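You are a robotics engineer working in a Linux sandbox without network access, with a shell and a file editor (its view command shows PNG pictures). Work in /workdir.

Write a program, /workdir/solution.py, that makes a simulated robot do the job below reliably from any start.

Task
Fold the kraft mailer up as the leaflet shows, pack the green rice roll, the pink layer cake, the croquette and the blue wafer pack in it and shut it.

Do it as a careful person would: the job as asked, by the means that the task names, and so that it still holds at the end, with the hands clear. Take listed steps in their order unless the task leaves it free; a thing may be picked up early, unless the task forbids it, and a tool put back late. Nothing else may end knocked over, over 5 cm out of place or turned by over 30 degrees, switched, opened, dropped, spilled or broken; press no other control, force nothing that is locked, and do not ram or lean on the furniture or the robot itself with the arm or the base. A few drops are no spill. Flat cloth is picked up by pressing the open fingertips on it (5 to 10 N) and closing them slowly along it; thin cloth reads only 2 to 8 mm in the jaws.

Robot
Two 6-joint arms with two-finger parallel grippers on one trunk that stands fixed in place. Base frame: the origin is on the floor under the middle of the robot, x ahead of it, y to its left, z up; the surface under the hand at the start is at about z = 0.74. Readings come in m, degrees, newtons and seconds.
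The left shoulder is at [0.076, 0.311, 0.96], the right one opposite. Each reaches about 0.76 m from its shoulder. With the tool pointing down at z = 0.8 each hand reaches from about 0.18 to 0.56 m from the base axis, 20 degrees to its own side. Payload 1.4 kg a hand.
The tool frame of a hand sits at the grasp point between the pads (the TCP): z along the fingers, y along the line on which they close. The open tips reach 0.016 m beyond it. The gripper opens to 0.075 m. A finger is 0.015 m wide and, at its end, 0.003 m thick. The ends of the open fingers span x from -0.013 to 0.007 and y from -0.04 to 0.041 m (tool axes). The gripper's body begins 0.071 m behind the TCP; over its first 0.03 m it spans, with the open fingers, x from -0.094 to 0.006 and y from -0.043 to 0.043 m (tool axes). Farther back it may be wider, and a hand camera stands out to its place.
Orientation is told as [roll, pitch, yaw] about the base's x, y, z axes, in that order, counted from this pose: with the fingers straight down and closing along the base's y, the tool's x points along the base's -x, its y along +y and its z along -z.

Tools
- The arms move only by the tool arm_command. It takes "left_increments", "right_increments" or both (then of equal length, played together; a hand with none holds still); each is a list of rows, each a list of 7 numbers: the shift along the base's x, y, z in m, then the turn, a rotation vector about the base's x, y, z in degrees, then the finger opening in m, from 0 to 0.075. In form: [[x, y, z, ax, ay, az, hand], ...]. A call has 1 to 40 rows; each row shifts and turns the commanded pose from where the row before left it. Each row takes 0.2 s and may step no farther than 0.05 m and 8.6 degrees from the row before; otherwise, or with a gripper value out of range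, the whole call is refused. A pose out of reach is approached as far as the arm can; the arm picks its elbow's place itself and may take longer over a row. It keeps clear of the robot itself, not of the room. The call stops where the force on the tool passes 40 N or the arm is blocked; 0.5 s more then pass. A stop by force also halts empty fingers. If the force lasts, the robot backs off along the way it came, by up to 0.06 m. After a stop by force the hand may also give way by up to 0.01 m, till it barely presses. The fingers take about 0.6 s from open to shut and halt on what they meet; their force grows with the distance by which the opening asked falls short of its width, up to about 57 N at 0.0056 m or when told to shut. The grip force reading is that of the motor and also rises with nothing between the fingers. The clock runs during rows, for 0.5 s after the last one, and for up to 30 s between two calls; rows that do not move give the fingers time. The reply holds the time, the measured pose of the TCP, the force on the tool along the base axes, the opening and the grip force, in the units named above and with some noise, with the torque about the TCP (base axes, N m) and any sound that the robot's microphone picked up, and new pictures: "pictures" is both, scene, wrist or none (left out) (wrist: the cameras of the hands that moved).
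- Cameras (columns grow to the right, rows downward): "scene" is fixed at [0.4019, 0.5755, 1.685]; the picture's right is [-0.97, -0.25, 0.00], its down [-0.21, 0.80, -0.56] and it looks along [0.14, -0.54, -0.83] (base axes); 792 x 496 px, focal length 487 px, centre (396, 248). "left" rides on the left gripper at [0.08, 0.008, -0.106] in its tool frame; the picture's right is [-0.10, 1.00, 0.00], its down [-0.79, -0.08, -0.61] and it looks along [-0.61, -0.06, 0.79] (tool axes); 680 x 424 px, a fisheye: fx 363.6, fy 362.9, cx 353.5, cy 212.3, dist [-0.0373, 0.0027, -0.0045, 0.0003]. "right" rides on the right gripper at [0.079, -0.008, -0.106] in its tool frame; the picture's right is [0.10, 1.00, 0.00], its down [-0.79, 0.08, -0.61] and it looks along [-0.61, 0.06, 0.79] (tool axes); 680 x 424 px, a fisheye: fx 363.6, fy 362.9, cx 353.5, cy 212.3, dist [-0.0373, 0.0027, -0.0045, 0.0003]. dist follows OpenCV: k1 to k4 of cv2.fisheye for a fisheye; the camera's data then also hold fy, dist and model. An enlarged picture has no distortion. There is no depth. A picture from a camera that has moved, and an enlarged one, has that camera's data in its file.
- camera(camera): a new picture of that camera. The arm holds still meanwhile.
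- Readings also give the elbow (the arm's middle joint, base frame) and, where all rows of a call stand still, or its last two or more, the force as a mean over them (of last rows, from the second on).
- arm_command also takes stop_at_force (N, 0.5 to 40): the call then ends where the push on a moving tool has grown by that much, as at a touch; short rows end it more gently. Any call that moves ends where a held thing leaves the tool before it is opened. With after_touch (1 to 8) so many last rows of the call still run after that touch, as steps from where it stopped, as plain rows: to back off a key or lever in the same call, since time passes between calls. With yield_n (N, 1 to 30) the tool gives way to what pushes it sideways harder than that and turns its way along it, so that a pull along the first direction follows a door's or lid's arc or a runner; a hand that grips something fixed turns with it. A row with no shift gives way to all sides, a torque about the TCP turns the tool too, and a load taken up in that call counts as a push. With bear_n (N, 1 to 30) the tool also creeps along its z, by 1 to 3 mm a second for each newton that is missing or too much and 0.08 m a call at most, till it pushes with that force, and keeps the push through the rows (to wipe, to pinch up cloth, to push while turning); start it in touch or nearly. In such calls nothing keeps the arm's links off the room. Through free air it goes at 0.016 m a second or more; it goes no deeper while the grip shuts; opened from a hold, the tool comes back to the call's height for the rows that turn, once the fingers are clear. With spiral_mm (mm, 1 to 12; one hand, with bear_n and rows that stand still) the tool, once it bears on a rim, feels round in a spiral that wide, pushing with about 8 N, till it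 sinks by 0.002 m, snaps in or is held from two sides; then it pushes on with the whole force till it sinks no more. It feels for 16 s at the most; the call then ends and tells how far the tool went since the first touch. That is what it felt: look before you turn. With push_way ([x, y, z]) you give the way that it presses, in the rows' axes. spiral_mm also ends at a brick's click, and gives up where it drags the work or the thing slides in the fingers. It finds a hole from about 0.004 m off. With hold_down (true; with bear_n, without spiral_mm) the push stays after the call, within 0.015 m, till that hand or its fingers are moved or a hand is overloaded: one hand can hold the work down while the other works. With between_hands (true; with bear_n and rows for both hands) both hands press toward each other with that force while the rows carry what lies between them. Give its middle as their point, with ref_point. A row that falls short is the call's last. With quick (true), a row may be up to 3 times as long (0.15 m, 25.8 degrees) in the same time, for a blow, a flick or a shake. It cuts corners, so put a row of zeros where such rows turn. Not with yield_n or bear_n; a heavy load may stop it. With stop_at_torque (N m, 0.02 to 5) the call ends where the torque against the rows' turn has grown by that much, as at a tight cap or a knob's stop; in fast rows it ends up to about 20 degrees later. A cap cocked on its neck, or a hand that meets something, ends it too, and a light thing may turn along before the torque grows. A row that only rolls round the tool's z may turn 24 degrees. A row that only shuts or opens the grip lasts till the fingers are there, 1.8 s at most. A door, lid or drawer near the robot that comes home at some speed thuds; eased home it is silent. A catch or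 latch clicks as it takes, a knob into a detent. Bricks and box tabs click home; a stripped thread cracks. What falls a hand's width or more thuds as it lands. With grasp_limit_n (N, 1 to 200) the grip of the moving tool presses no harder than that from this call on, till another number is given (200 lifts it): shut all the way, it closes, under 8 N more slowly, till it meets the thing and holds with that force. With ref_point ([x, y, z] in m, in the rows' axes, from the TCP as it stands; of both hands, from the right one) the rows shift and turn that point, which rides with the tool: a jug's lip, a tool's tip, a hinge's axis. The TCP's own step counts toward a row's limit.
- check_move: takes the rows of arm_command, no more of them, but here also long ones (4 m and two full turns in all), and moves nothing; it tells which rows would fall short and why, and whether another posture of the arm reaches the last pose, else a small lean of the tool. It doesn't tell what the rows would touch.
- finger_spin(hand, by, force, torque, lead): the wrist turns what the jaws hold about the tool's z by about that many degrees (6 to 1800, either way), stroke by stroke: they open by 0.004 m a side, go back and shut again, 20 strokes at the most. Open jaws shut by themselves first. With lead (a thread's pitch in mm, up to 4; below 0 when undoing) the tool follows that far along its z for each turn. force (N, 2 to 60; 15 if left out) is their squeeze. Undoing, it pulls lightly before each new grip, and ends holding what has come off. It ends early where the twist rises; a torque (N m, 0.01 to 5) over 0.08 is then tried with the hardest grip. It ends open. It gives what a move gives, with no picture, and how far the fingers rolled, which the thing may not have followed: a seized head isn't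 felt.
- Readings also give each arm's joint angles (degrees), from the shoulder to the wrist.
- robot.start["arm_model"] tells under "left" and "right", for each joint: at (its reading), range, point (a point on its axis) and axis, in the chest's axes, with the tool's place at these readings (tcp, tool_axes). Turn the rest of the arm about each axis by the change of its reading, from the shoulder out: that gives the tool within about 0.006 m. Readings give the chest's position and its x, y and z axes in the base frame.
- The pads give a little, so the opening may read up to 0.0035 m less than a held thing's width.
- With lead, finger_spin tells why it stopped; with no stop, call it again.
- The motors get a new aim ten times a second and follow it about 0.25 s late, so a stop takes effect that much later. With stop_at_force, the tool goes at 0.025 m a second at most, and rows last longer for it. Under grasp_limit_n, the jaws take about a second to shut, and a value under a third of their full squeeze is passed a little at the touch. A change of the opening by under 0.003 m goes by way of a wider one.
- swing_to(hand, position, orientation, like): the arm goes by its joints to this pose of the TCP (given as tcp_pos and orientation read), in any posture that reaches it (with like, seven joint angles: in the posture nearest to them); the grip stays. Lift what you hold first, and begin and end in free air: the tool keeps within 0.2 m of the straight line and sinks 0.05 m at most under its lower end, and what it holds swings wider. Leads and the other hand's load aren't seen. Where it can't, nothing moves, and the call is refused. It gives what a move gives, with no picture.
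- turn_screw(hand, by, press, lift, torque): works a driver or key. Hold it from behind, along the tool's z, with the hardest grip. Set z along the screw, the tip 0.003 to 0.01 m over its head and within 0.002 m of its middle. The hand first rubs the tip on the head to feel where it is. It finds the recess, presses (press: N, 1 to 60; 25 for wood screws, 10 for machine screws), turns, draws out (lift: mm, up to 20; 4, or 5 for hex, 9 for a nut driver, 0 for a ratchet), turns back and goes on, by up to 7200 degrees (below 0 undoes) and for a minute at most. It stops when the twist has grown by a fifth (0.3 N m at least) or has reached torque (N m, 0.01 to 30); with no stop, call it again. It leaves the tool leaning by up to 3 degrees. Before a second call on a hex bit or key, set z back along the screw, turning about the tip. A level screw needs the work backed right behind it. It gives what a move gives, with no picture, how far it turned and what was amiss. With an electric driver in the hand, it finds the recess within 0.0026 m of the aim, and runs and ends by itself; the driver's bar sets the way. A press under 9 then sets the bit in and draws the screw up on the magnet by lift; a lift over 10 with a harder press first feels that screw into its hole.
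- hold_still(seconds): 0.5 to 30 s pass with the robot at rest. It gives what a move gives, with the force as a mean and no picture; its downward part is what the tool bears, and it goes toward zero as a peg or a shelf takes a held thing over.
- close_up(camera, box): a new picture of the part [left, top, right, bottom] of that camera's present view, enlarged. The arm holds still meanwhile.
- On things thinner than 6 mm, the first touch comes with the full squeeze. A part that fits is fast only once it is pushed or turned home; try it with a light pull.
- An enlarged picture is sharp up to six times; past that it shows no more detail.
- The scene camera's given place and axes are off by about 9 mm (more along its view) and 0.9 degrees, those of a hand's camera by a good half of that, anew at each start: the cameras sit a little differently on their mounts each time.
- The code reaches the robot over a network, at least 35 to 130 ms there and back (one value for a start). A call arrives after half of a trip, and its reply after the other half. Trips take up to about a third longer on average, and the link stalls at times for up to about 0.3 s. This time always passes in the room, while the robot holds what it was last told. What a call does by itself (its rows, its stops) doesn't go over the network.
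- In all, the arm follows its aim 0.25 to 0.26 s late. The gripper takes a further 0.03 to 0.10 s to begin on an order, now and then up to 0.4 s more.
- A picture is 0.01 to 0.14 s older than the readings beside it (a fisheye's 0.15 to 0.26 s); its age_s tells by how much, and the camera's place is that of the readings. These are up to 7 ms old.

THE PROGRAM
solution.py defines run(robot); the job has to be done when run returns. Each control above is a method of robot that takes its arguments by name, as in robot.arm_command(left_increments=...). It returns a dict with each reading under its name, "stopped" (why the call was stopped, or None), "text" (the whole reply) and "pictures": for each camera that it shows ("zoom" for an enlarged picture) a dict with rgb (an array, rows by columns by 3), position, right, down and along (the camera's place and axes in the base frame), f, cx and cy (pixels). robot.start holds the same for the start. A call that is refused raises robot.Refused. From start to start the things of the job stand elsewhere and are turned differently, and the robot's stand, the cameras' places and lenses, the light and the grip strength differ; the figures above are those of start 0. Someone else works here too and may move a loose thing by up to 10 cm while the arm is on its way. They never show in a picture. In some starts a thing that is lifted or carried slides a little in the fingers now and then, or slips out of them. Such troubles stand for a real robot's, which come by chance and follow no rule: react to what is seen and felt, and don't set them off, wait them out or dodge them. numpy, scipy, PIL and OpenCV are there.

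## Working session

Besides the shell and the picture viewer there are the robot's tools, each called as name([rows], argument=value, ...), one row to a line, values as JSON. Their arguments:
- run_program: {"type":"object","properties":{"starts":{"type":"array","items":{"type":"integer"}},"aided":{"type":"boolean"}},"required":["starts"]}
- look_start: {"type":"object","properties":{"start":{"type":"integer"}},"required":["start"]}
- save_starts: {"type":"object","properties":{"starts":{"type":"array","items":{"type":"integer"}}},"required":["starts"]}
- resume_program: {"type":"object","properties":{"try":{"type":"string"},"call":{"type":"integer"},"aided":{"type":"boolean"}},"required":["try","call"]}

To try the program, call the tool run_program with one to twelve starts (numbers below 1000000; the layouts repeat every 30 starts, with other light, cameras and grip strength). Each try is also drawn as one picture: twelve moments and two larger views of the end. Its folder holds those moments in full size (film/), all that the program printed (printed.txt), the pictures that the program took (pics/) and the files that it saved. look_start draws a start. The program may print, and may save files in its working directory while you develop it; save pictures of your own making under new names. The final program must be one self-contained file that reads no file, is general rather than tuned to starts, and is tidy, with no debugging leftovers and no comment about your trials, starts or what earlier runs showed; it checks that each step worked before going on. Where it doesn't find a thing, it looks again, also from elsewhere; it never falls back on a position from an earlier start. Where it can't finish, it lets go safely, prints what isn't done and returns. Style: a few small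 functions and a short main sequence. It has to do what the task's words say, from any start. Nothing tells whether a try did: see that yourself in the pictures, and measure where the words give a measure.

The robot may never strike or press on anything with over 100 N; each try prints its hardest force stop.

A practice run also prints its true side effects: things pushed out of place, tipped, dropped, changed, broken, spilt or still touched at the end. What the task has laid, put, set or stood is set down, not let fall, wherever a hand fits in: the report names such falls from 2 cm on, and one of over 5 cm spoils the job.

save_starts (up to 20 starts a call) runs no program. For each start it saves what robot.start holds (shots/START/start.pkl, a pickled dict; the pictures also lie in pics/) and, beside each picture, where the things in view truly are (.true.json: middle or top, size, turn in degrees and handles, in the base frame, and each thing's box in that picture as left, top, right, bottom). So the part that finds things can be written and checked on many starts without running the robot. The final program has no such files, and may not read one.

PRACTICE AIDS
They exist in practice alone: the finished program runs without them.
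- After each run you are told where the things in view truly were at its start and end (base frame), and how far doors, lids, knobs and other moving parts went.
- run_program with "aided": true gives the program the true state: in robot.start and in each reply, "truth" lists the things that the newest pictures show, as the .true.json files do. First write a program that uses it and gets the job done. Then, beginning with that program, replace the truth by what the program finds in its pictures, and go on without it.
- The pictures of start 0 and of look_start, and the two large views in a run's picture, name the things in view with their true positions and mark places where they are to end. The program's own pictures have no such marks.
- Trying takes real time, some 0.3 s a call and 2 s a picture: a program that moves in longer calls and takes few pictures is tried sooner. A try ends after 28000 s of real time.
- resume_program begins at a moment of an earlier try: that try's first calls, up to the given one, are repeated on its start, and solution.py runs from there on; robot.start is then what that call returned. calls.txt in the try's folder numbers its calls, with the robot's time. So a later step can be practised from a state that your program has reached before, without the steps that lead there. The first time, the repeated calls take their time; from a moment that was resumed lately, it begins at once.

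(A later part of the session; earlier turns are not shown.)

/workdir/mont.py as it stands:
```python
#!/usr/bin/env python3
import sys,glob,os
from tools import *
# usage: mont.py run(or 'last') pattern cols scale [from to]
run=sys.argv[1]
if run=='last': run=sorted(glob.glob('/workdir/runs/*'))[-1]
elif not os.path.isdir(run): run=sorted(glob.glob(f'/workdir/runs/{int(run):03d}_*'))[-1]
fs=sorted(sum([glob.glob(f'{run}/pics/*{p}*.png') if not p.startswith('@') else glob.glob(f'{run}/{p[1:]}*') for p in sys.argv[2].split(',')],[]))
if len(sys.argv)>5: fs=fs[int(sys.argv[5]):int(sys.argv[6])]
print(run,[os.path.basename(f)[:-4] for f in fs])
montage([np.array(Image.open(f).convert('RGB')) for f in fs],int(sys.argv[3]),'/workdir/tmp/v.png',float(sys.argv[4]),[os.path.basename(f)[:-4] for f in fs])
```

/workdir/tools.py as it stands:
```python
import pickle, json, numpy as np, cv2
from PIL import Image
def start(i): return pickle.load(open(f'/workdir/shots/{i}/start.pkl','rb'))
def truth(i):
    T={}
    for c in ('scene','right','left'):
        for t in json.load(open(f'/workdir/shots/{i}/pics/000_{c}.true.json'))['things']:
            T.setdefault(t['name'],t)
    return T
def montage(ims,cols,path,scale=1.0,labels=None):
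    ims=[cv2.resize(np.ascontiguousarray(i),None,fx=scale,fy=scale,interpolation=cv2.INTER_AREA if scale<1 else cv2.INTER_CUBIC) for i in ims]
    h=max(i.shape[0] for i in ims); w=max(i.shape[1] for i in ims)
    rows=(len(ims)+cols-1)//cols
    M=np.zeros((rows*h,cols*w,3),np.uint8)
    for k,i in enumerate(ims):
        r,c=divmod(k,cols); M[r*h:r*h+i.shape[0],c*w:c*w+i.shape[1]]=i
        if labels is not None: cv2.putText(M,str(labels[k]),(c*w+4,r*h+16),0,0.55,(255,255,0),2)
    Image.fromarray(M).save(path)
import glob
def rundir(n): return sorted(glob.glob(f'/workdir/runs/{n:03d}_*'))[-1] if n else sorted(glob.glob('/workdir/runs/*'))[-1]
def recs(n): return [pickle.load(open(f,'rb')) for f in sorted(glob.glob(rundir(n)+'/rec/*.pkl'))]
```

View /workdir/runs/133_start315/film.png

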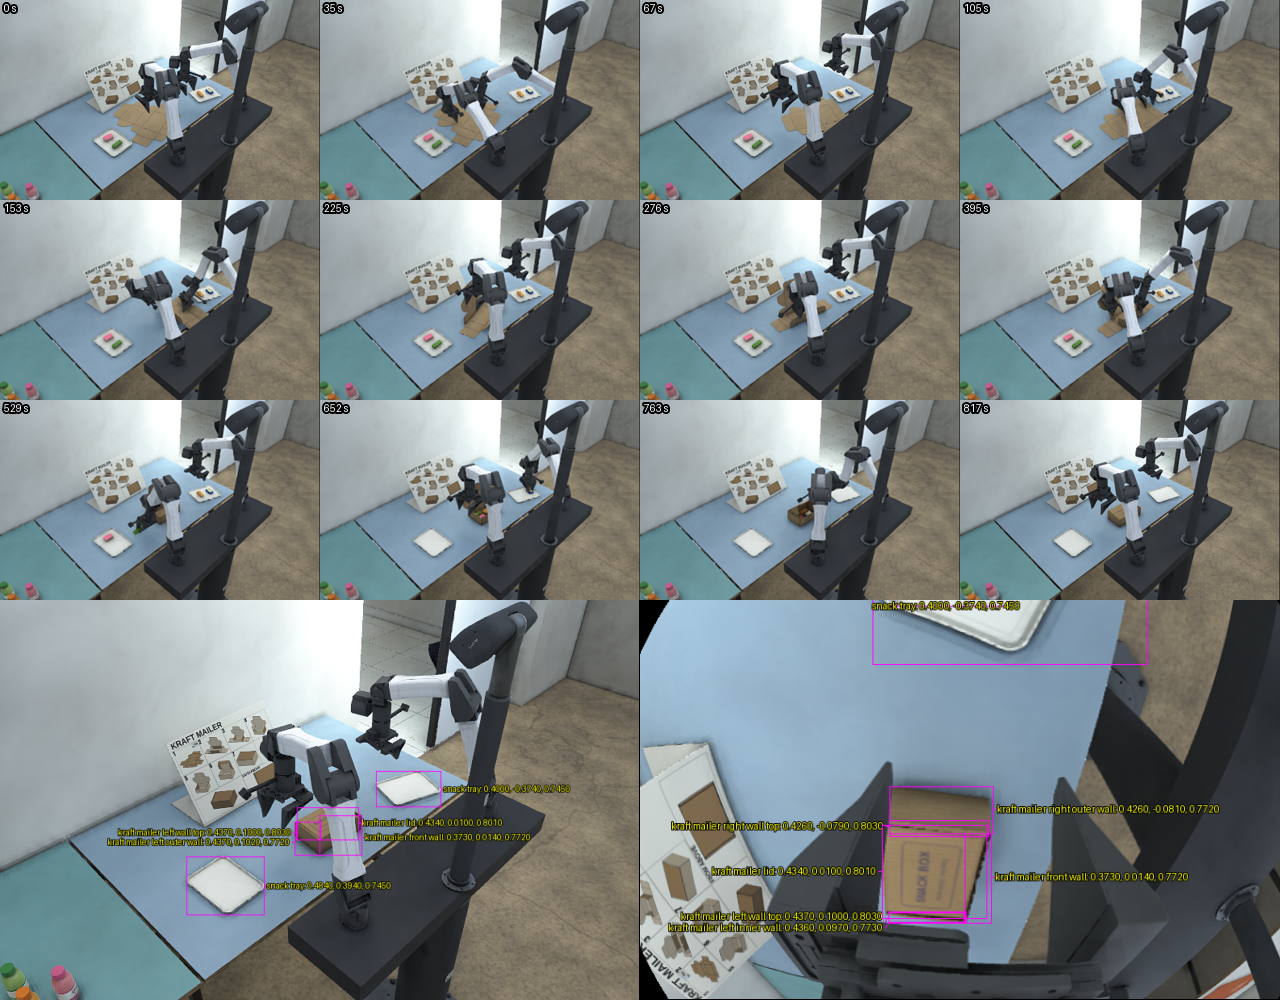

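```bash
cd /workdir; head -5 runs/133_start315/calls.txt; wc -l runs/133_start315/calls.txt; ls runs/133_start315/pics | grep png | tr '\n' ' '; for d in runs/133_*; do md5sum $d/solution.py; done
```

```text
1 3.6 s arm_command
2 4.7 s hold_still
3 4.8 s camera
4 5.0 s camera
5 5.1 s camera
528 runs/133_start315/calls.txt
000_left.png 000_right.png 000_scene.png 003_left.png 004_right.png 005_scene.png 009_right.png 012_right.png 016_left.png 019_left.png 023_left.png 024_right.png 025_scene.png 035_left.png 036_right.png 037_scene.png 046_left.png 047_right.png 048_scene.png 057_left.png 058_right.png 059_scene.png 067_right.png 080_right.png 086_left.png 087_right.png 099_left.png 100_right.png 116_left.png 117_right.png 121_right.png 131_left.png 138_left.png 139_right.png 142_left.png 149_right.png 163_left.png 164_right.png 165_scene.png 168_left.png 175_right.png 187_left.png 188_right.png 191_left.png 197_right.png 203_right.png 210_right.png 214_left.png 215_right.png 219_right.png 224_left.png 231_left.png 237_left.png 240_left.png 248_right.png 260_right.png 281_left.png 293_left.png 307_left.png 308_right.png 309_scene.png 310_left.png 311_right.png 314_left.png 317_left.png 320_left.png 328_left.png 329_right.png 333_left.png 343_left.png 348_left.png 352_left.png 355_left.png 359_left.png 362_left.png 369_left.png 370_right.png 374_left.png 385_left.png 390_right.png 393_right.png 396_right.png 404_left.png 405_right.png 409_right.png 419_right.png 424_right.png 427_right.png 430_right.png 438_left.png 439_right.png 443_right.png 453_right.png 458_right.png 472_right.png 476_left.png 489_left.png 492_left.png 493_right.png 494_left.png 495_right.png 499_left.png 503_right.png 510_left.png 517_left.png 518_right.png 537_left.png 538_right.png 546_left.png 547_right.png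 552_left.png 553_right.png 556_left.png 559_left.png 566_right.png 573_left.png 574_right.png 575_scene.png f2237d3f38a25e7ab5a5ae009b123f65  runs/133_start304/solution.py
f2237d3f38a25e7ab5a5ae009b123f65  runs/133_start306/solution.py
f2237d3f38a25e7ab5a5ae009b123f65  runs/133_start313/solution.py
f2237d3f38a25e7ab5a5ae009b123f65  runs/133_start314/solution.py
f2237d3f38a25e7ab5a5ae009b123f65  runs/133_start315/solution.py
f2237d3f38a25e7ab5a5ae009b123f65  runs/133_start318/solution.py
f2237d3f38a25e7ab5a5ae009b123f65  runs/133_start319/solution.py
f2237d3f38a25e7ab5a5ae009b123f65  runs/133_start320/solution.py
f2237d3f38a25e7ab5a5ae009b123f65  runs/133_start325/solution.py
f2237d3f38a25e7ab5a5ae009b123f65  runs/133_start326/solution.py
```

```bash
cd /workdir; python mont.py runs/133_start315 476_left,489_left,492_left,493_right,494_left,495_right,499_left,503_right,510_left,517_left,518_right,537_left,538_right,546_left,547_right,552_left,553_right,556_left,559_left,566_right 4 0.55
```

```text
runs/133_start315 ['476_left', '489_left', '492_left', '493_right', '494_left', '495_right', '499_left', '503_right', '510_left', '517_left', '518_right', '537_left', '538_right', '546_left', '547_right', '552_left', '553_right', '556_left', '559_left', '566_right']
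```

View /workdir/tmp/v.png

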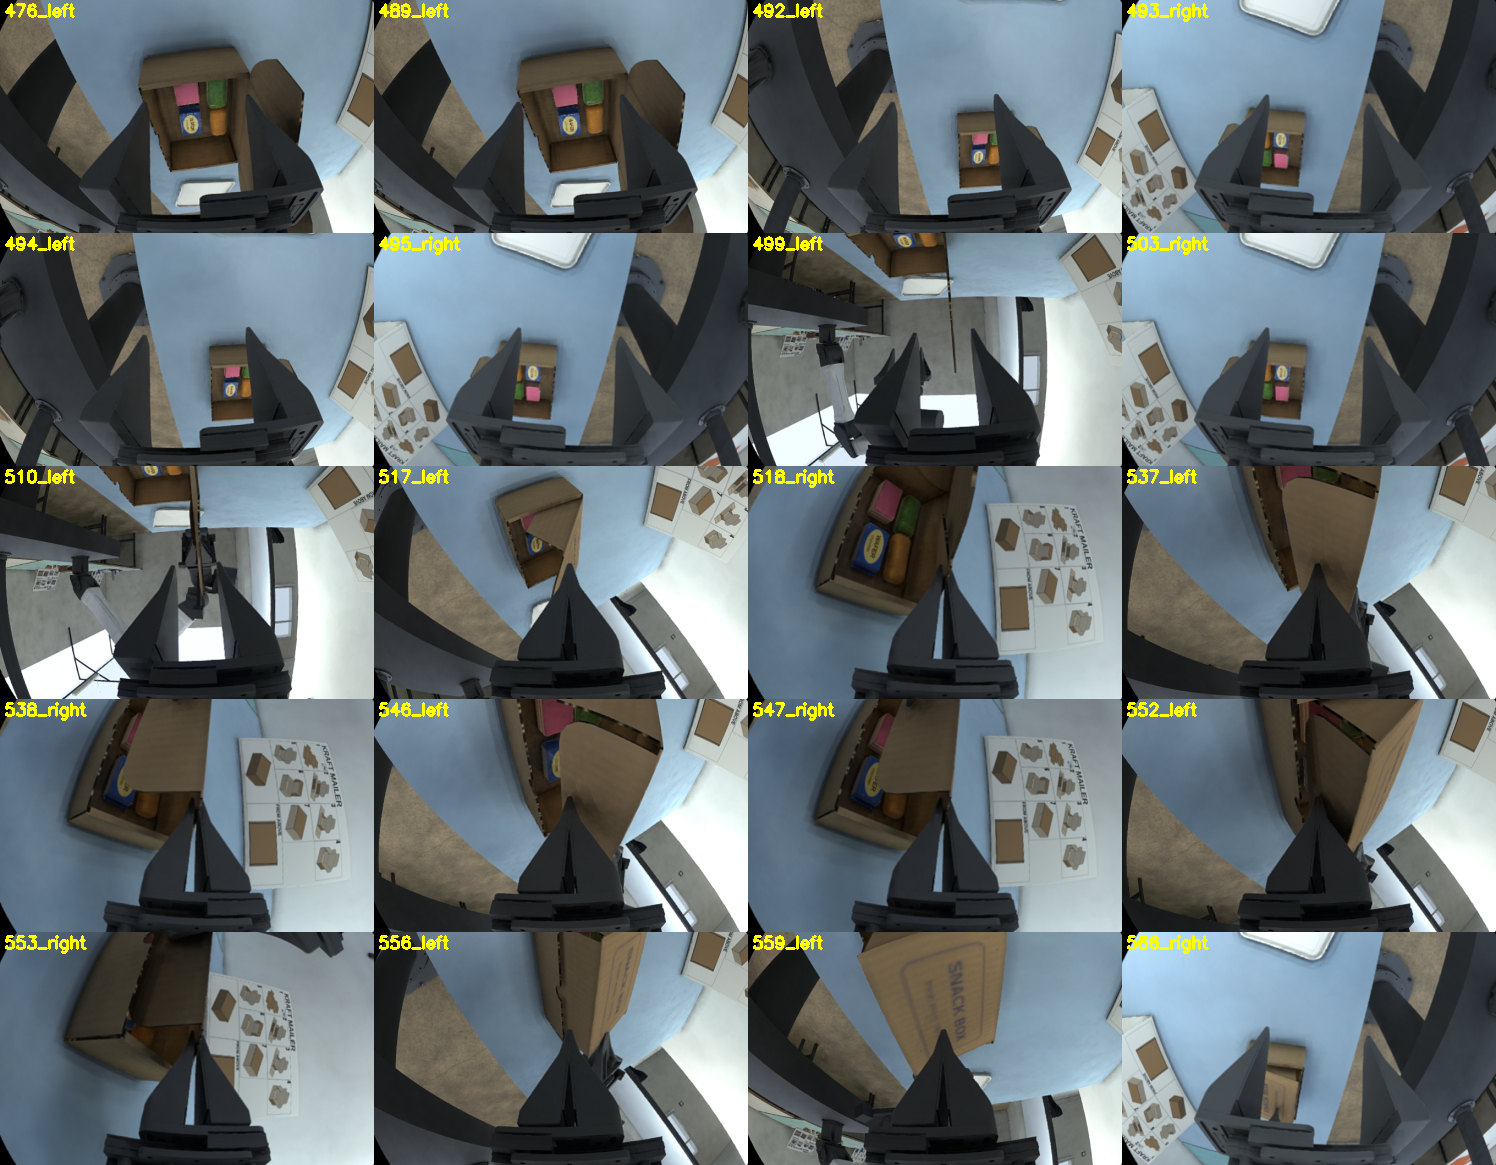

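```bash
cd /workdir; for d in runs/133_*; do echo $d; ls $d/pics | grep png | tail -28 | sed 's/.png//' | tr '\n' ' '; echo; done
```

```text
runs/133_start304
529_left 530_right 534_left 544_left 549_right 563_right 567_left 570_left 571_right 572_left 573_right 576_left 580_right 588_left 595_left 596_right 613_left 614_right 618_left 619_right 624_left 625_right 628_left 632_left 638_right 645_left 646_right 647_scene 
runs/133_start306
405_right 409_right 419_right 424_right 438_right 442_left 456_left 459_left 460_right 461_left 462_right 465_left 469_right 476_left 484_left 485_right 505_left 506_right 510_left 511_right 517_left 518_right 521_left 525_left 531_right 538_left 539_right 540_scene 
runs/133_start313
388_right 393_right 403_right 408_right 422_right 426_left 439_left 442_left 443_right 444_left 445_right 448_left 453_right 460_left 467_left 468_right 487_left 488_right 492_left 493_right 498_left 499_right 502_left 505_left 511_right 519_left 520_right 521_scene 
runs/133_start314
419_left 420_right 424_right 434_right 439_right 453_right 457_left 460_left 461_right 462_left 463_right 466_left 470_right 478_left 485_left 486_right 510_left 511_right 517_left 518_right 523_left 524_right 527_left 530_left 536_right 543_left 544_right 545_scene 
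runs/133_start315
439_right 443_right 453_right 458_right 472_right 476_left 489_left 492_left 493_right 494_left 495_right 499_left 503_right 510_left 517_left 518_right 537_left 538_right 546_left 547_right 552_left 553_right 556_left 559_left 566_right 573_left 574_right 575_scene 
runs/133_start318
380_right 388_left 389_right 393_right 403_right 408_right 413_left 416_left 417_right 418_left 419_right 422_left 426_right 433_left 441_left 442_right 461_left 462_right 466_left 467_right 472_left 473_right 477_left 480_left 486_right 493_left 494_right 495_scene 
runs/133_start319
413_right 420_left 421_right 426_right 436_right 441_right 445_left 448_left 449_right 450_left 451_right 454_left 459_right 466_left 473_left 474_right 497_left 498_right 502_left 503_right 508_left 509_right 512_left 515_left 522_right 529_left 530_right 531_scene 
runs/133_start320
423_right 430_left 431_right 435_right 446_right 451_right 455_left 458_left 459_right 460_left 461_right 464_left 468_right 476_left 483_left 484_right 505_left 506_right 510_left 511_right 520_left 521_right 524_left 527_left 533_right 541_left 542_right 543_scene 
runs/133_start325
408_right 415_left 416_right 420_right 431_right 436_right 440_left 443_left 444_right 445_left 446_right 449_left 453_right 461_left 468_left 469_right 488_left 489_right 497_left 498_right 503_left 504_right 507_left 510_left 516_right 524_left 525_right 526_scene 
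runs/133_start326
396_left 397_right 401_right 411_right 417_right 430_right 434_left 437_left 438_right 439_left 440_right 444_left 448_right 455_left 462_left 463_right 486_left 487_right 491_left 492_right 497_left 498_right 501_left 504_left 511_right 518_left 519_right 520_scene 
```

```bash
cd /workdir; cat > tmp/check133.py <<'E'
import sys,glob,os
sys.path.insert(0,'/workdir')
from tools import *
runs=sorted(glob.glob('/workdir/runs/133_*'))
for part in (0,1):
    ims=[];names=[]
    for r in runs[part*5:part*5+5]:
        fs=sorted(glob.glob(r+'/pics/*.png'))
        for i in (-13,-8,-6,-3):
            ims.append(np.array(Image.open(fs[i]).convert('RGB'))); names.append(r[-3:]+' '+os.path.basename(fs[i])[:-4])
    montage(ims,4,f'/workdir/tmp/c{part}.png',0.62,names)
E
python tmp/check133.py
```

```text
(no output)
```

View /workdir/tmp/c0.png

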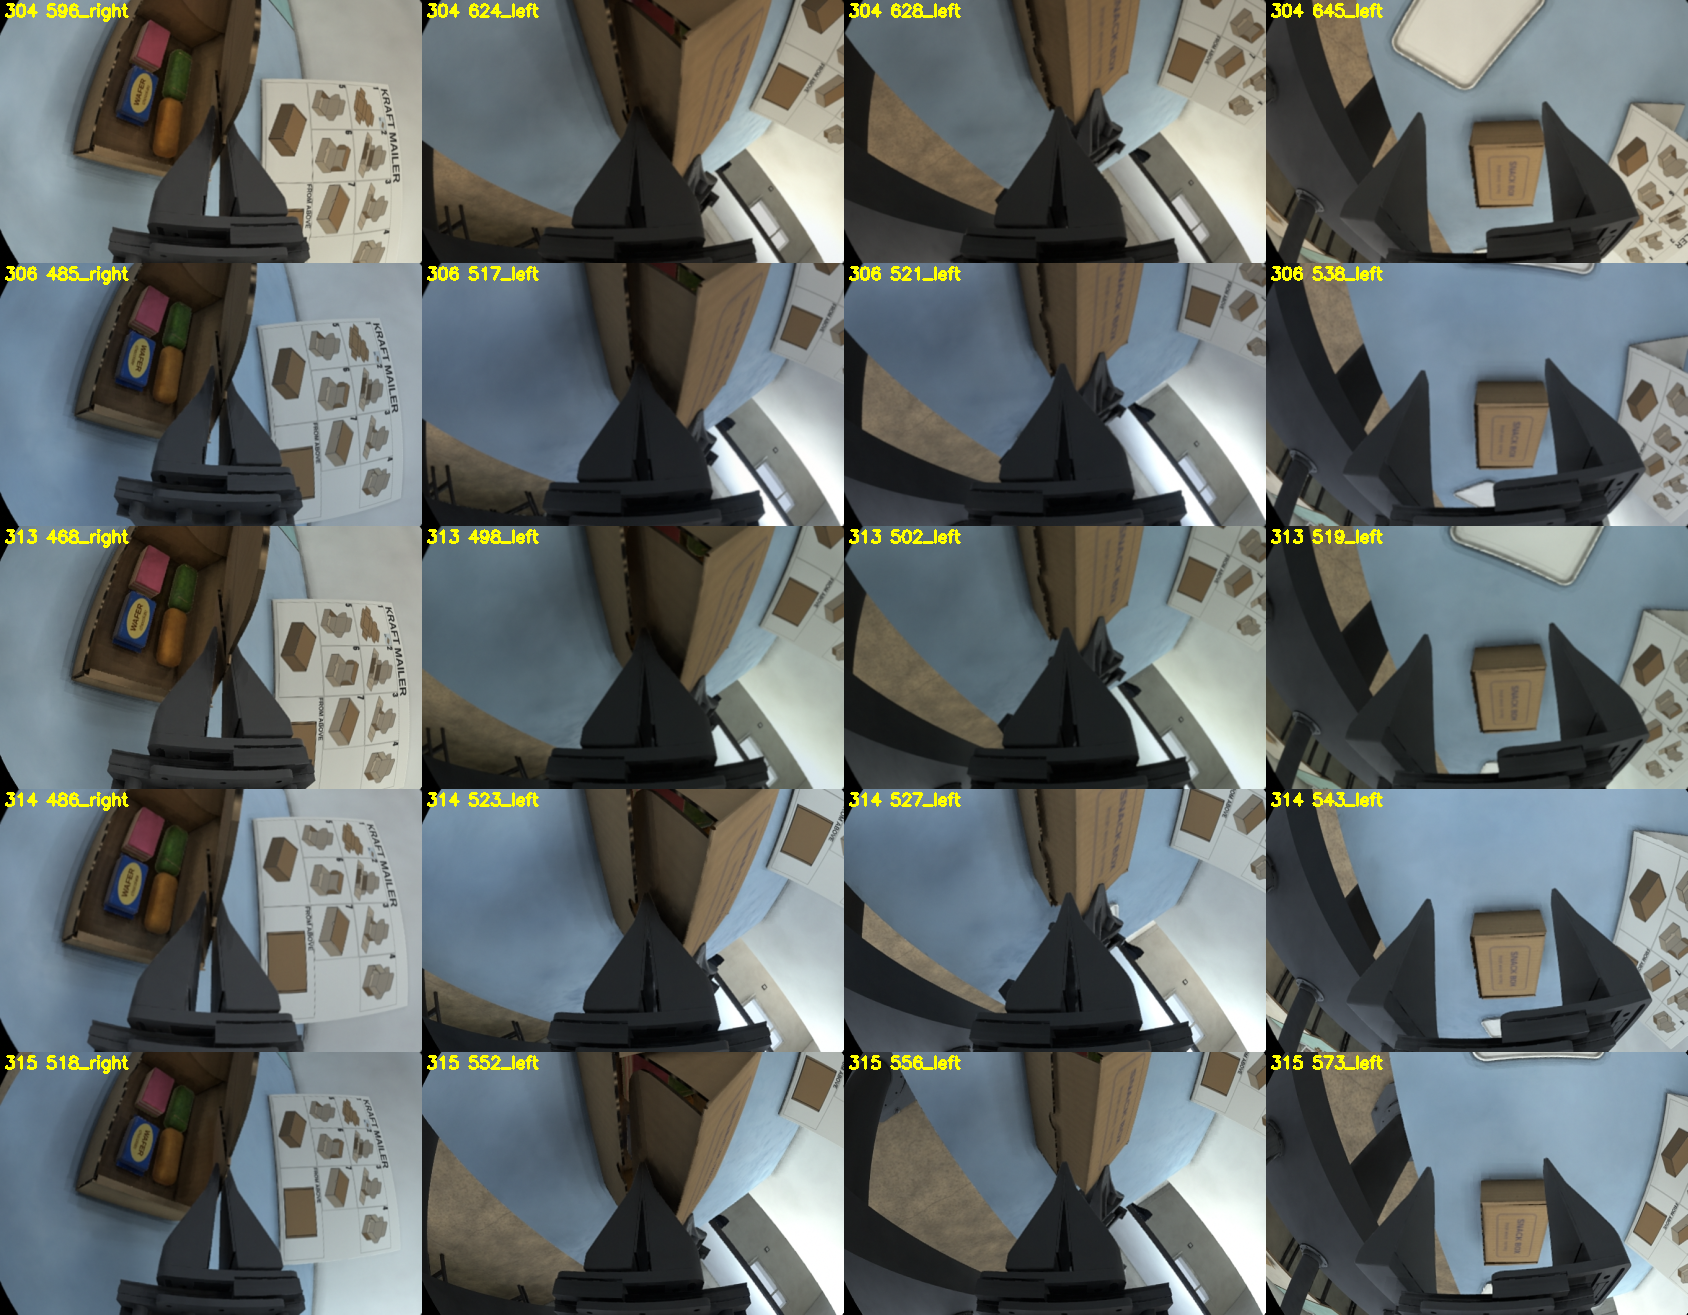

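View /workdir/tmp/c1.png

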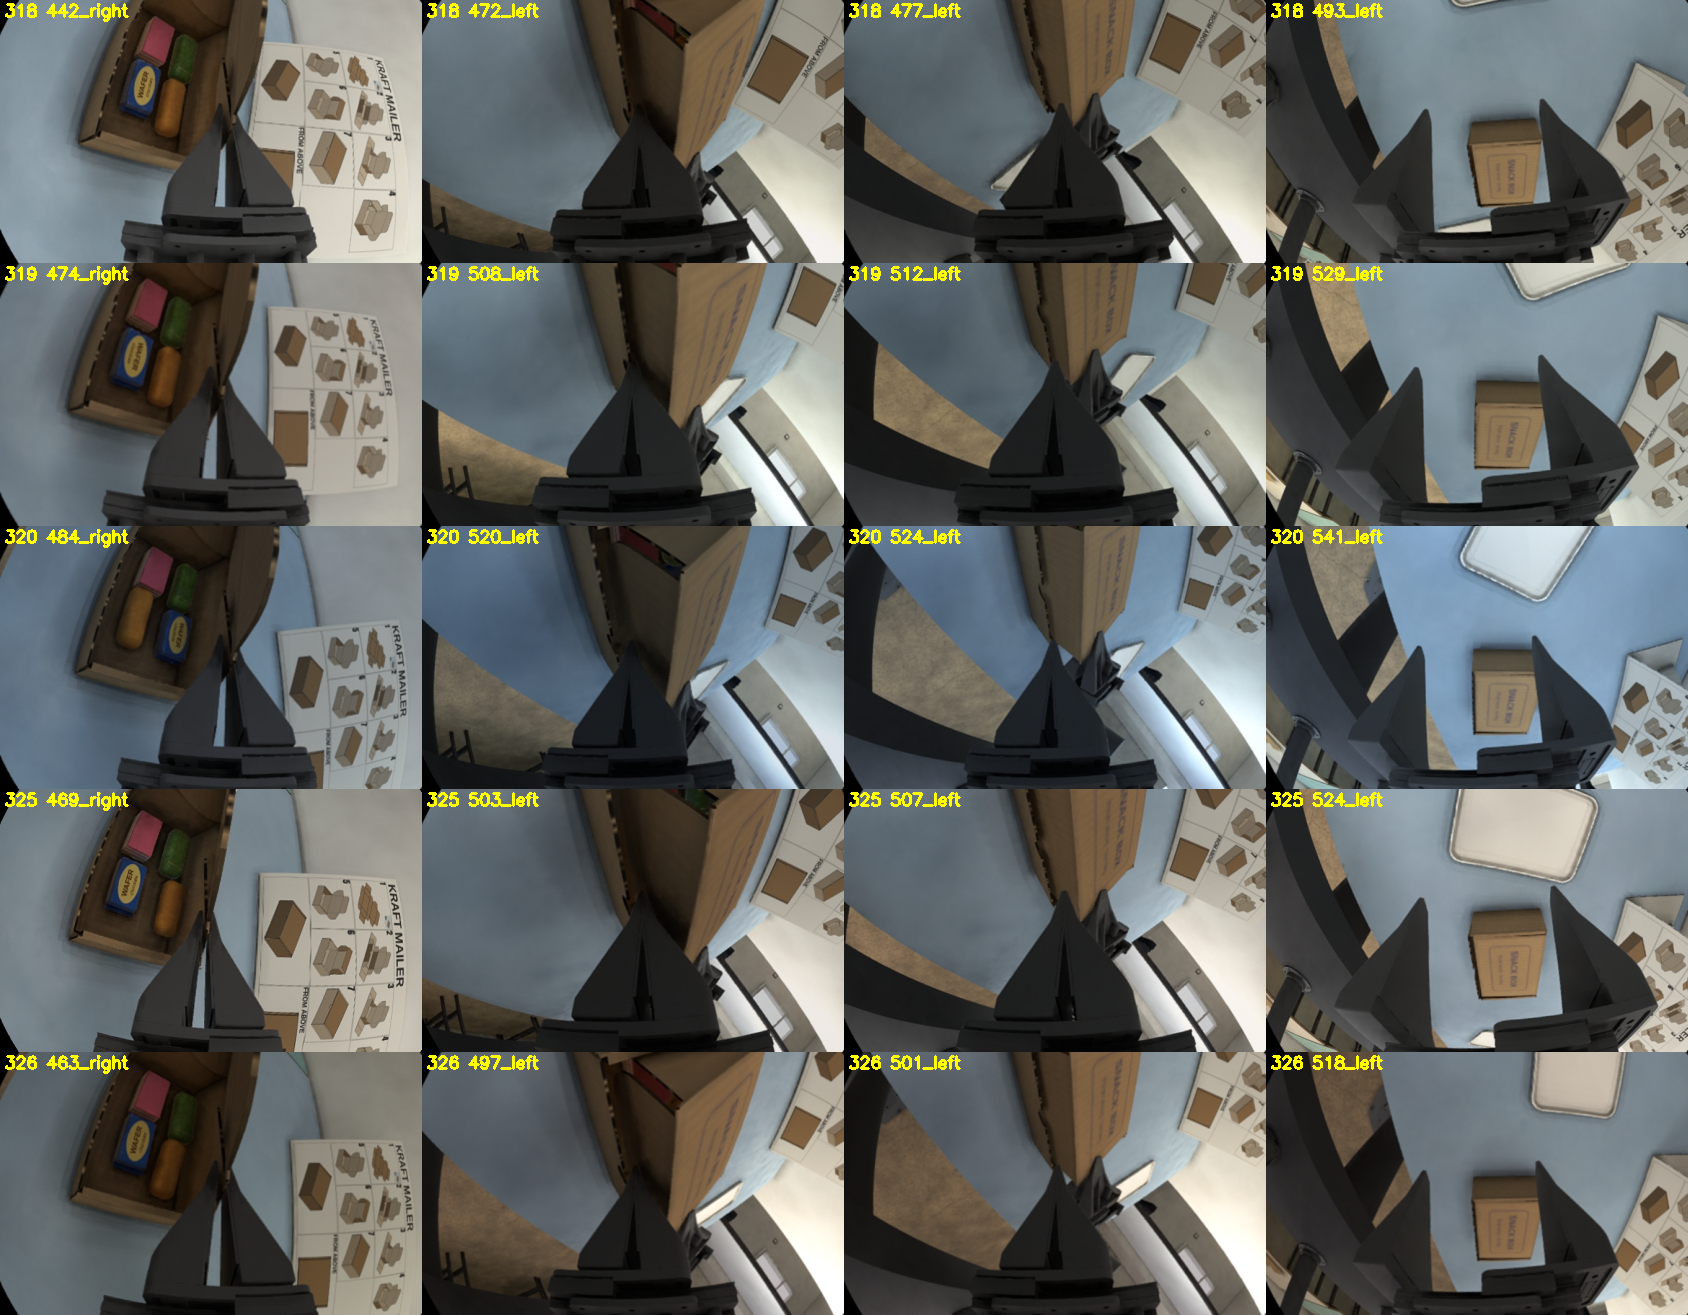

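```bash
cd /workdir; for d in runs/133_*; do echo $d $(wc -l < $d/calls.txt) $(tail -1 $d/calls.txt); ls $d/pics | grep png | sed 's/.png//; s/_left/L/; s/_right/R/; s/_scene/S/' | tr '\n' ' '; echo; done; ls -ld --time-style=full-iso runs/13[0-3]_* | awk '{print $7,$9}'; stat -c '%y' solution.py; ls
```

```text
runs/133_start304 597 597 872.8 s camera
000L 000R 000S 004L 005R 006S 010R 013R 017L 020L 024L 025R 026S 036L 037R 038S 048L 049R 050S 060L 061R 062S 071L 072R 073S 080L 093L 099L 100R 111L 112R 128L 129R 133L 143R 150L 151R 154R 161L 173L 174R 177R 183L 190L 196L 201L 202R 205L 210R 217R 223R 227R 234L 246L 257R 269R 283L 284R 285S 286L 287R 290L 293L 296L 303L 304R 309L 319L 324L 327L 330L 335L 339L 342L 346L 352R 355R 358R 366L 367R 371R 381R 387R 390R 393R 400L 401R 405R 416R 421L 424L 427L 431L 435L 438L 442L 449L 452L 455L 459L 463L 466L 470L 476L 479L 483L 487L 491L 494L 498L 504L 507L 510L 514L 518L 522L 529L 530R 534L 544L 549R 563R 567L 570L 571R 572L 573R 576L 580R 588L 595L 596R 613L 614R 618L 619R 624L 625R 628L 632L 638R 645L 646R 647S 
runs/133_start306 494 494 750.0 s camera
000L 000R 000S 003L 004R 006S 010R 013R 017L 020L 021S 024L 025R 026S 036L 037R 038S 048L 049R 050S 059L 060R 061S 069L 082L 088L 089R 101L 102R 118L 119R 123L 133R 140L 141R 144R 151L 164L 165R 168R 173L 180L 187L 191L 192R 195L 201R 208R 214R 218R 229L 241L 254R 266R 280L 281R 282S 283L 284R 287L 290L 293L 301L 302R 306L 316L 321L 322S 325L 328L 335L 336R 340L 351L 356R 359R 362R 370L 371R 375R 385R 390R 393R 396R 404L 405R 409R 419R 424R 438R 442L 456L 459L 460R 461L 462R 465L 469R 476L 484L 485R 505L 506R 510L 511R 517L 518R 521L 525L 531R 538L 539R 540S 
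runs/133_start313 476 476 711.3 s camera
000L 000R 000S 003L 004R 005S 009R 012R 016L 019L 023L 024R 025S 034L 035R 036S 045L 046R 047S 054L 068L 074L 075R 087L 088R 104L 105R 109L 119R 126L 127R 131R 138L 150L 151R 154R 160L 167L 174L 178L 179R 182L 188R 194R 201R 204R 212L 224L 235R 247R 263L 264R 265S 266L 267R 270L 273L 276L 284L 285R 289L 299L 305L 308L 311L 318L 319R 323L 334L 339R 342R 345R 353L 354R 358R 368R 374R 377R 380R 387L 388R 393R 403R 408R 422R 426L 439L 442L 443R 444L 445R 448L 453R 460L 467L 468R 487L 488R 492L 493R 498L 499R 502L 505L 511R 519L 520R 521S 
runs/133_start314 498 498 796.3 s camera
000L 000R 000S 003L 004R 006S 010R 013R 017L 018S 021L 025L 026R 027S 037L 038R 039S 048L 049R 051S 060L 061R 062S 071L 072R 073S 080R 093R 099L 100R 111L 112R 128L 129R 133R 143L 150L 151R 154L 161R 173L 174R 177L 183R 190R 196R 201L 202R 205R 210L 217L 224L 227L 234R 246R 268L 280L 294L 295R 296S 297L 298R 301L 302S 305L 308L 315L 316R 320L 331L 336L 339L 342L 350L 351R 355L 365L 371R 374R 377R 384L 385R 389R 400R 405R 408R 411R 419L 420R 424R 434R 439R 453R 457L 460L 461R 462L 463R 466L 470R 478L 485L 486R 510L 511R 517L 518R 523L 524R 527L 530L 536R 543L 544R 545S 
runs/133_start315 528 528 817.3 s camera
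000L 000R 000S 003L 004R 005S 009R 012R 016L 019L 023L 024R 025S 035L 036R 037S 046L 047R 048S 057L 058R 059S 067R 080R 086L 087R 099L 100R 116L 117R 121R 131L 138L 139R 142L 149R 163L 164R 165S 168L 175R 187L 188R 191L 197R 203R 210R 214L 215R 219R 224L 231L 237L 240L 248R 260R 281L 293L 307L 308R 309S 310L 311R 314L 317L 320L 328L 329R 333L 343L 348L 352L 355L 359L 362L 369L 370R 374L 385L 390R 393R 396R 404L 405R 409R 419R 424R 427R 430R 438L 439R 443R 453R 458R 472R 476L 489L 492L 493R 494L 495R 499L 503R 510L 517L 518R 537L 538R 546L 547R 552L 553R 556L 559L 566R 573L 574R 575S 
runs/133_start318 451 451 678.9 s camera
000L 000R 000S 003L 004R 005S 009R 010S 013R 017L 020L 024L 025R 026S 036L 037R 038S 047L 048R 049S 056R 070R 076L 077R 089L 090R 106L 107R 111R 121L 128L 129R 133L 140R 152L 153R 156L 162R 169R 176R 180L 181R 184R 190L 196L 203L 206L 214R 226R 237L 249L 263L 264R 265S 266L 267R 270L 273L 276L 283L 284R 289L 299L 304L 308L 311L 318L 319R 323L 334L 339R 340S 343R 346R 353L 354R 358R 369R 374R 377R 380R 388L 389R 393R 403R 408R 413L 416L 417R 418L 419R 422L 426R 433L 441L 442R 461L 462R 466L 467R 472L 473R 477L 480L 486R 493L 494R 495S 
runs/133_start319 485 485 770.8 s camera
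000L 000R 000S 003L 004R 005S 009R 010S 013R 017L 018S 021L 025L 026R 027S 037L 038R 039S 049L 050R 051S 060L 061R 063S 072L 073R 074S 081L 094L 100L 101R 112L 113R 129L 130R 134L 144R 151L 152R 155R 162L 174L 175R 178R 184L 191L 197L 202L 203R 206L 211R 218R 224R 228R 235L 247L 269R 280R 296L 297R 298S 299L 300R 303L 304S 307L 310L 317L 318R 323L 333L 338L 341L 344L 352L 353R 357L 367L 372R 373S 376R 379R 386L 387R 391R 402R 407R 410R 413R 420L 421R 426R 436R 441R 445L 448L 449R 450L 451R 454L 459R 466L 473L 474R 497L 498R 502L 503R 508L 509R 512L 515L 522R 529L 530R 531S 
runs/133_start320 496 496 742.9 s camera
000L 000R 000S 004L 005R 006S 010R 013R 017L 020L 024L 025R 026S 036L 037R 038S 048L 049R 050S 059L 060R 061S 069L 081L 087L 088R 100L 101R 117L 118R 122L 132R 139L 140R 143R 150L 162L 163R 166R 172L 179L 185L 190L 191R 194L 199R 206R 213R 216R 223L 235L 257R 269R 283L 284R 285S 286L 287R 290L 293L 296L 303L 304R 309L 319L 324L 327L 330L 338L 339R 343L 353L 359R 362R 365R 373L 374R 377R 383R 386R 389R 396L 397R 401R 412R 417R 420R 423R 430L 431R 435R 446R 451R 455L 458L 459R 460L 461R 464L 468R 476L 483L 484R 505L 506R 510L 511R 520L 521R 524L 527L 533R 541L 542R 543S 
runs/133_start325 477 477 767.2 s camera
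000L 000R 000S 003L 004R 006S 010R 013R 017L 020L 024L 025R 026S 036L 037R 038S 048L 049R 050S 059L 060R 061S 069L 097L 103L 104R 115L 116R 131L 133R 137L 146R 154L 155R 158R 165L 179L 180R 183R 189L 195L 202L 206L 207R 210L 216R 223R 229R 233R 240L 252L 264R 276R 290L 291R 292S 293L 294R 297L 300L 303L 310L 311R 316L 326L 331L 334L 337L 345L 346R 350L 361L 366R 369R 372R 380L 381R 385R 396R 401R 405R 408R 415L 416R 420R 431R 436R 440L 443L 444R 445L 446R 449L 453R 461L 468L 469R 488L 489R 497L 498R 503L 504R 507L 510L 516R 524L 525R 526S 
runs/133_start326 476 476 730.3 s camera
000L 000R 000S 003L 004R 005S 009R 012R 016L 019L 020S 023L 024R 025S 035L 036R 037S 046L 047R 048S 056R 069R 075L 076R 088L 089R 105L 106R 110R 120L 127L 128R 132L 139R 151L 152R 155L 161R 168R 175R 179L 180R 183R 189L 195L 202L 205L 217R 229R 245L 257L 272L 273R 274S 275L 276R 279L 282L 285L 292L 293R 298L 308L 313L 314S 317L 320L 327L 328R 332L 343L 348R 351R 354R 362L 363R 367R 377R 382R 386R 389R 396L 397R 401R 411R 417R 430R 434L 437L 438R 439L 440R 444L 448R 455L 462L 463R 486L 487R 491L 492R 497L 498R 501L 504L 511R 518L 519R 520S 
04:15:17.985317958 runs/130_start160
04:17:25.665312224 runs/131_start160
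04:28:15.389283045 runs/132_start162
04:48:55.765227341 runs/133_start304
04:47:05.929232274 runs/133_start306
04:46:44.501233236 runs/133_start313
04:48:07.029229530 runs/133_start314
04:48:19.561228967 runs/133_start315
04:46:13.501234629 runs/133_start318
04:47:40.141230738 runs/133_start319
04:47:22.857231514 runs/133_start320
04:47:26.225231363 runs/133_start325
04:46:50.977232946 runs/133_start326
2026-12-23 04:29:24.955278568 +0000
__pycache__
build.py
chk.py
dev.py
hist.py
kin.py
lg.sh
lib.py
mont.py
ov.sh
pics
reach.py
res.sh
rooms.py
rp.py
rr.py
runs
shots
solution.py
src
start0
t1.py
t10.py
t11.py
t12.py
t13.py
t14.py
t15.py
t16.py
t17.py
t2.py
t3.py
t4.py
t5.py
t6.py
t7.py
t8.py
t9.py
tmp
tools.py
vis0.py
```

```bash
cd /workdir; grep -n "^def \|^class " solution.py | wc -l; sed -n '/^def run(/,$p' solution.py; grep -n "^def \|^class " solution.py | awk -F'[ (:]' '{printf "%s:%s ", $1,$3}'
```

```text
98
def run(robot):
    rig = Rig(robot)
    for k, step in enumerate(STEPS):
        trouble = attempt(rig, step)
        if trouble:
            print(f'Stopped: {trouble}. Not done:', ', '.join(s.__name__.replace('_', ' ') for s in STEPS[k:]))
            return
    print('The mailer is folded, packed and shut.')
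21:Failed 27:turn 31:spin 36:rotvec 40:unit 45:wrap 49:leaning 54:tool_axes 61:project 73:rays 86:on_plane 91:sample 100:Chain 141:mirrored 145:die_cut 179:rim_samples 194:panel_map 202:lineage 217:Card 284:white_balance 294:warmth 300:finger_apex 321:Belief 569:Hand 647:Rig 806:from_above 812:blank_rings 822:find_blank 843:table_edge 855:survey 870:drag 891:tray_edge 899:look_round 905:lay_out 926:Hinge 940:scoop 979:sweep 990:Hold 1067:front_hold 1072:flatten_front 1100:crease_front 1117:get_under_lid 1137:raise_back 1163:turn_round 1184:raise_front 1212:side_creases 1216:slanted 1221:fold_ear 1239:side_path 1263:squeeze_flat 1275:click_home 1292:back_out 1303:roll_side 1332:side_hold 1337:ear_hold 1342:raise_by_ear 1357:open_ears 1361:fold_ears 1373:first_ears 1386:second_ears 1391:first_side 1411:second_side 1420:box_place 1424:centre_box 1441:Snack 1493:spot 1499:search 1513:grip_axes 1527:lower 1533:holds 1538:pick 1567:set_down 1575:packing_pose 1584:lay_in 1608:place 1634:slide 1643:coax 1662:too_far 1669:in_box 1673:pack_one 1690:pack 1702:overhang 1719:clear_lanes 1736:return_trays 1746:follow 1759:lid_hold 1763:wing_hinge 1768:wing_path 1777:fingertip 1783:right_wing 1801:left_wing 1817:push_tuck 1836:tuck_in 1862:hand_over 1879:shut_lid 1908:let_go 1930:attempt 1941:run 
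```

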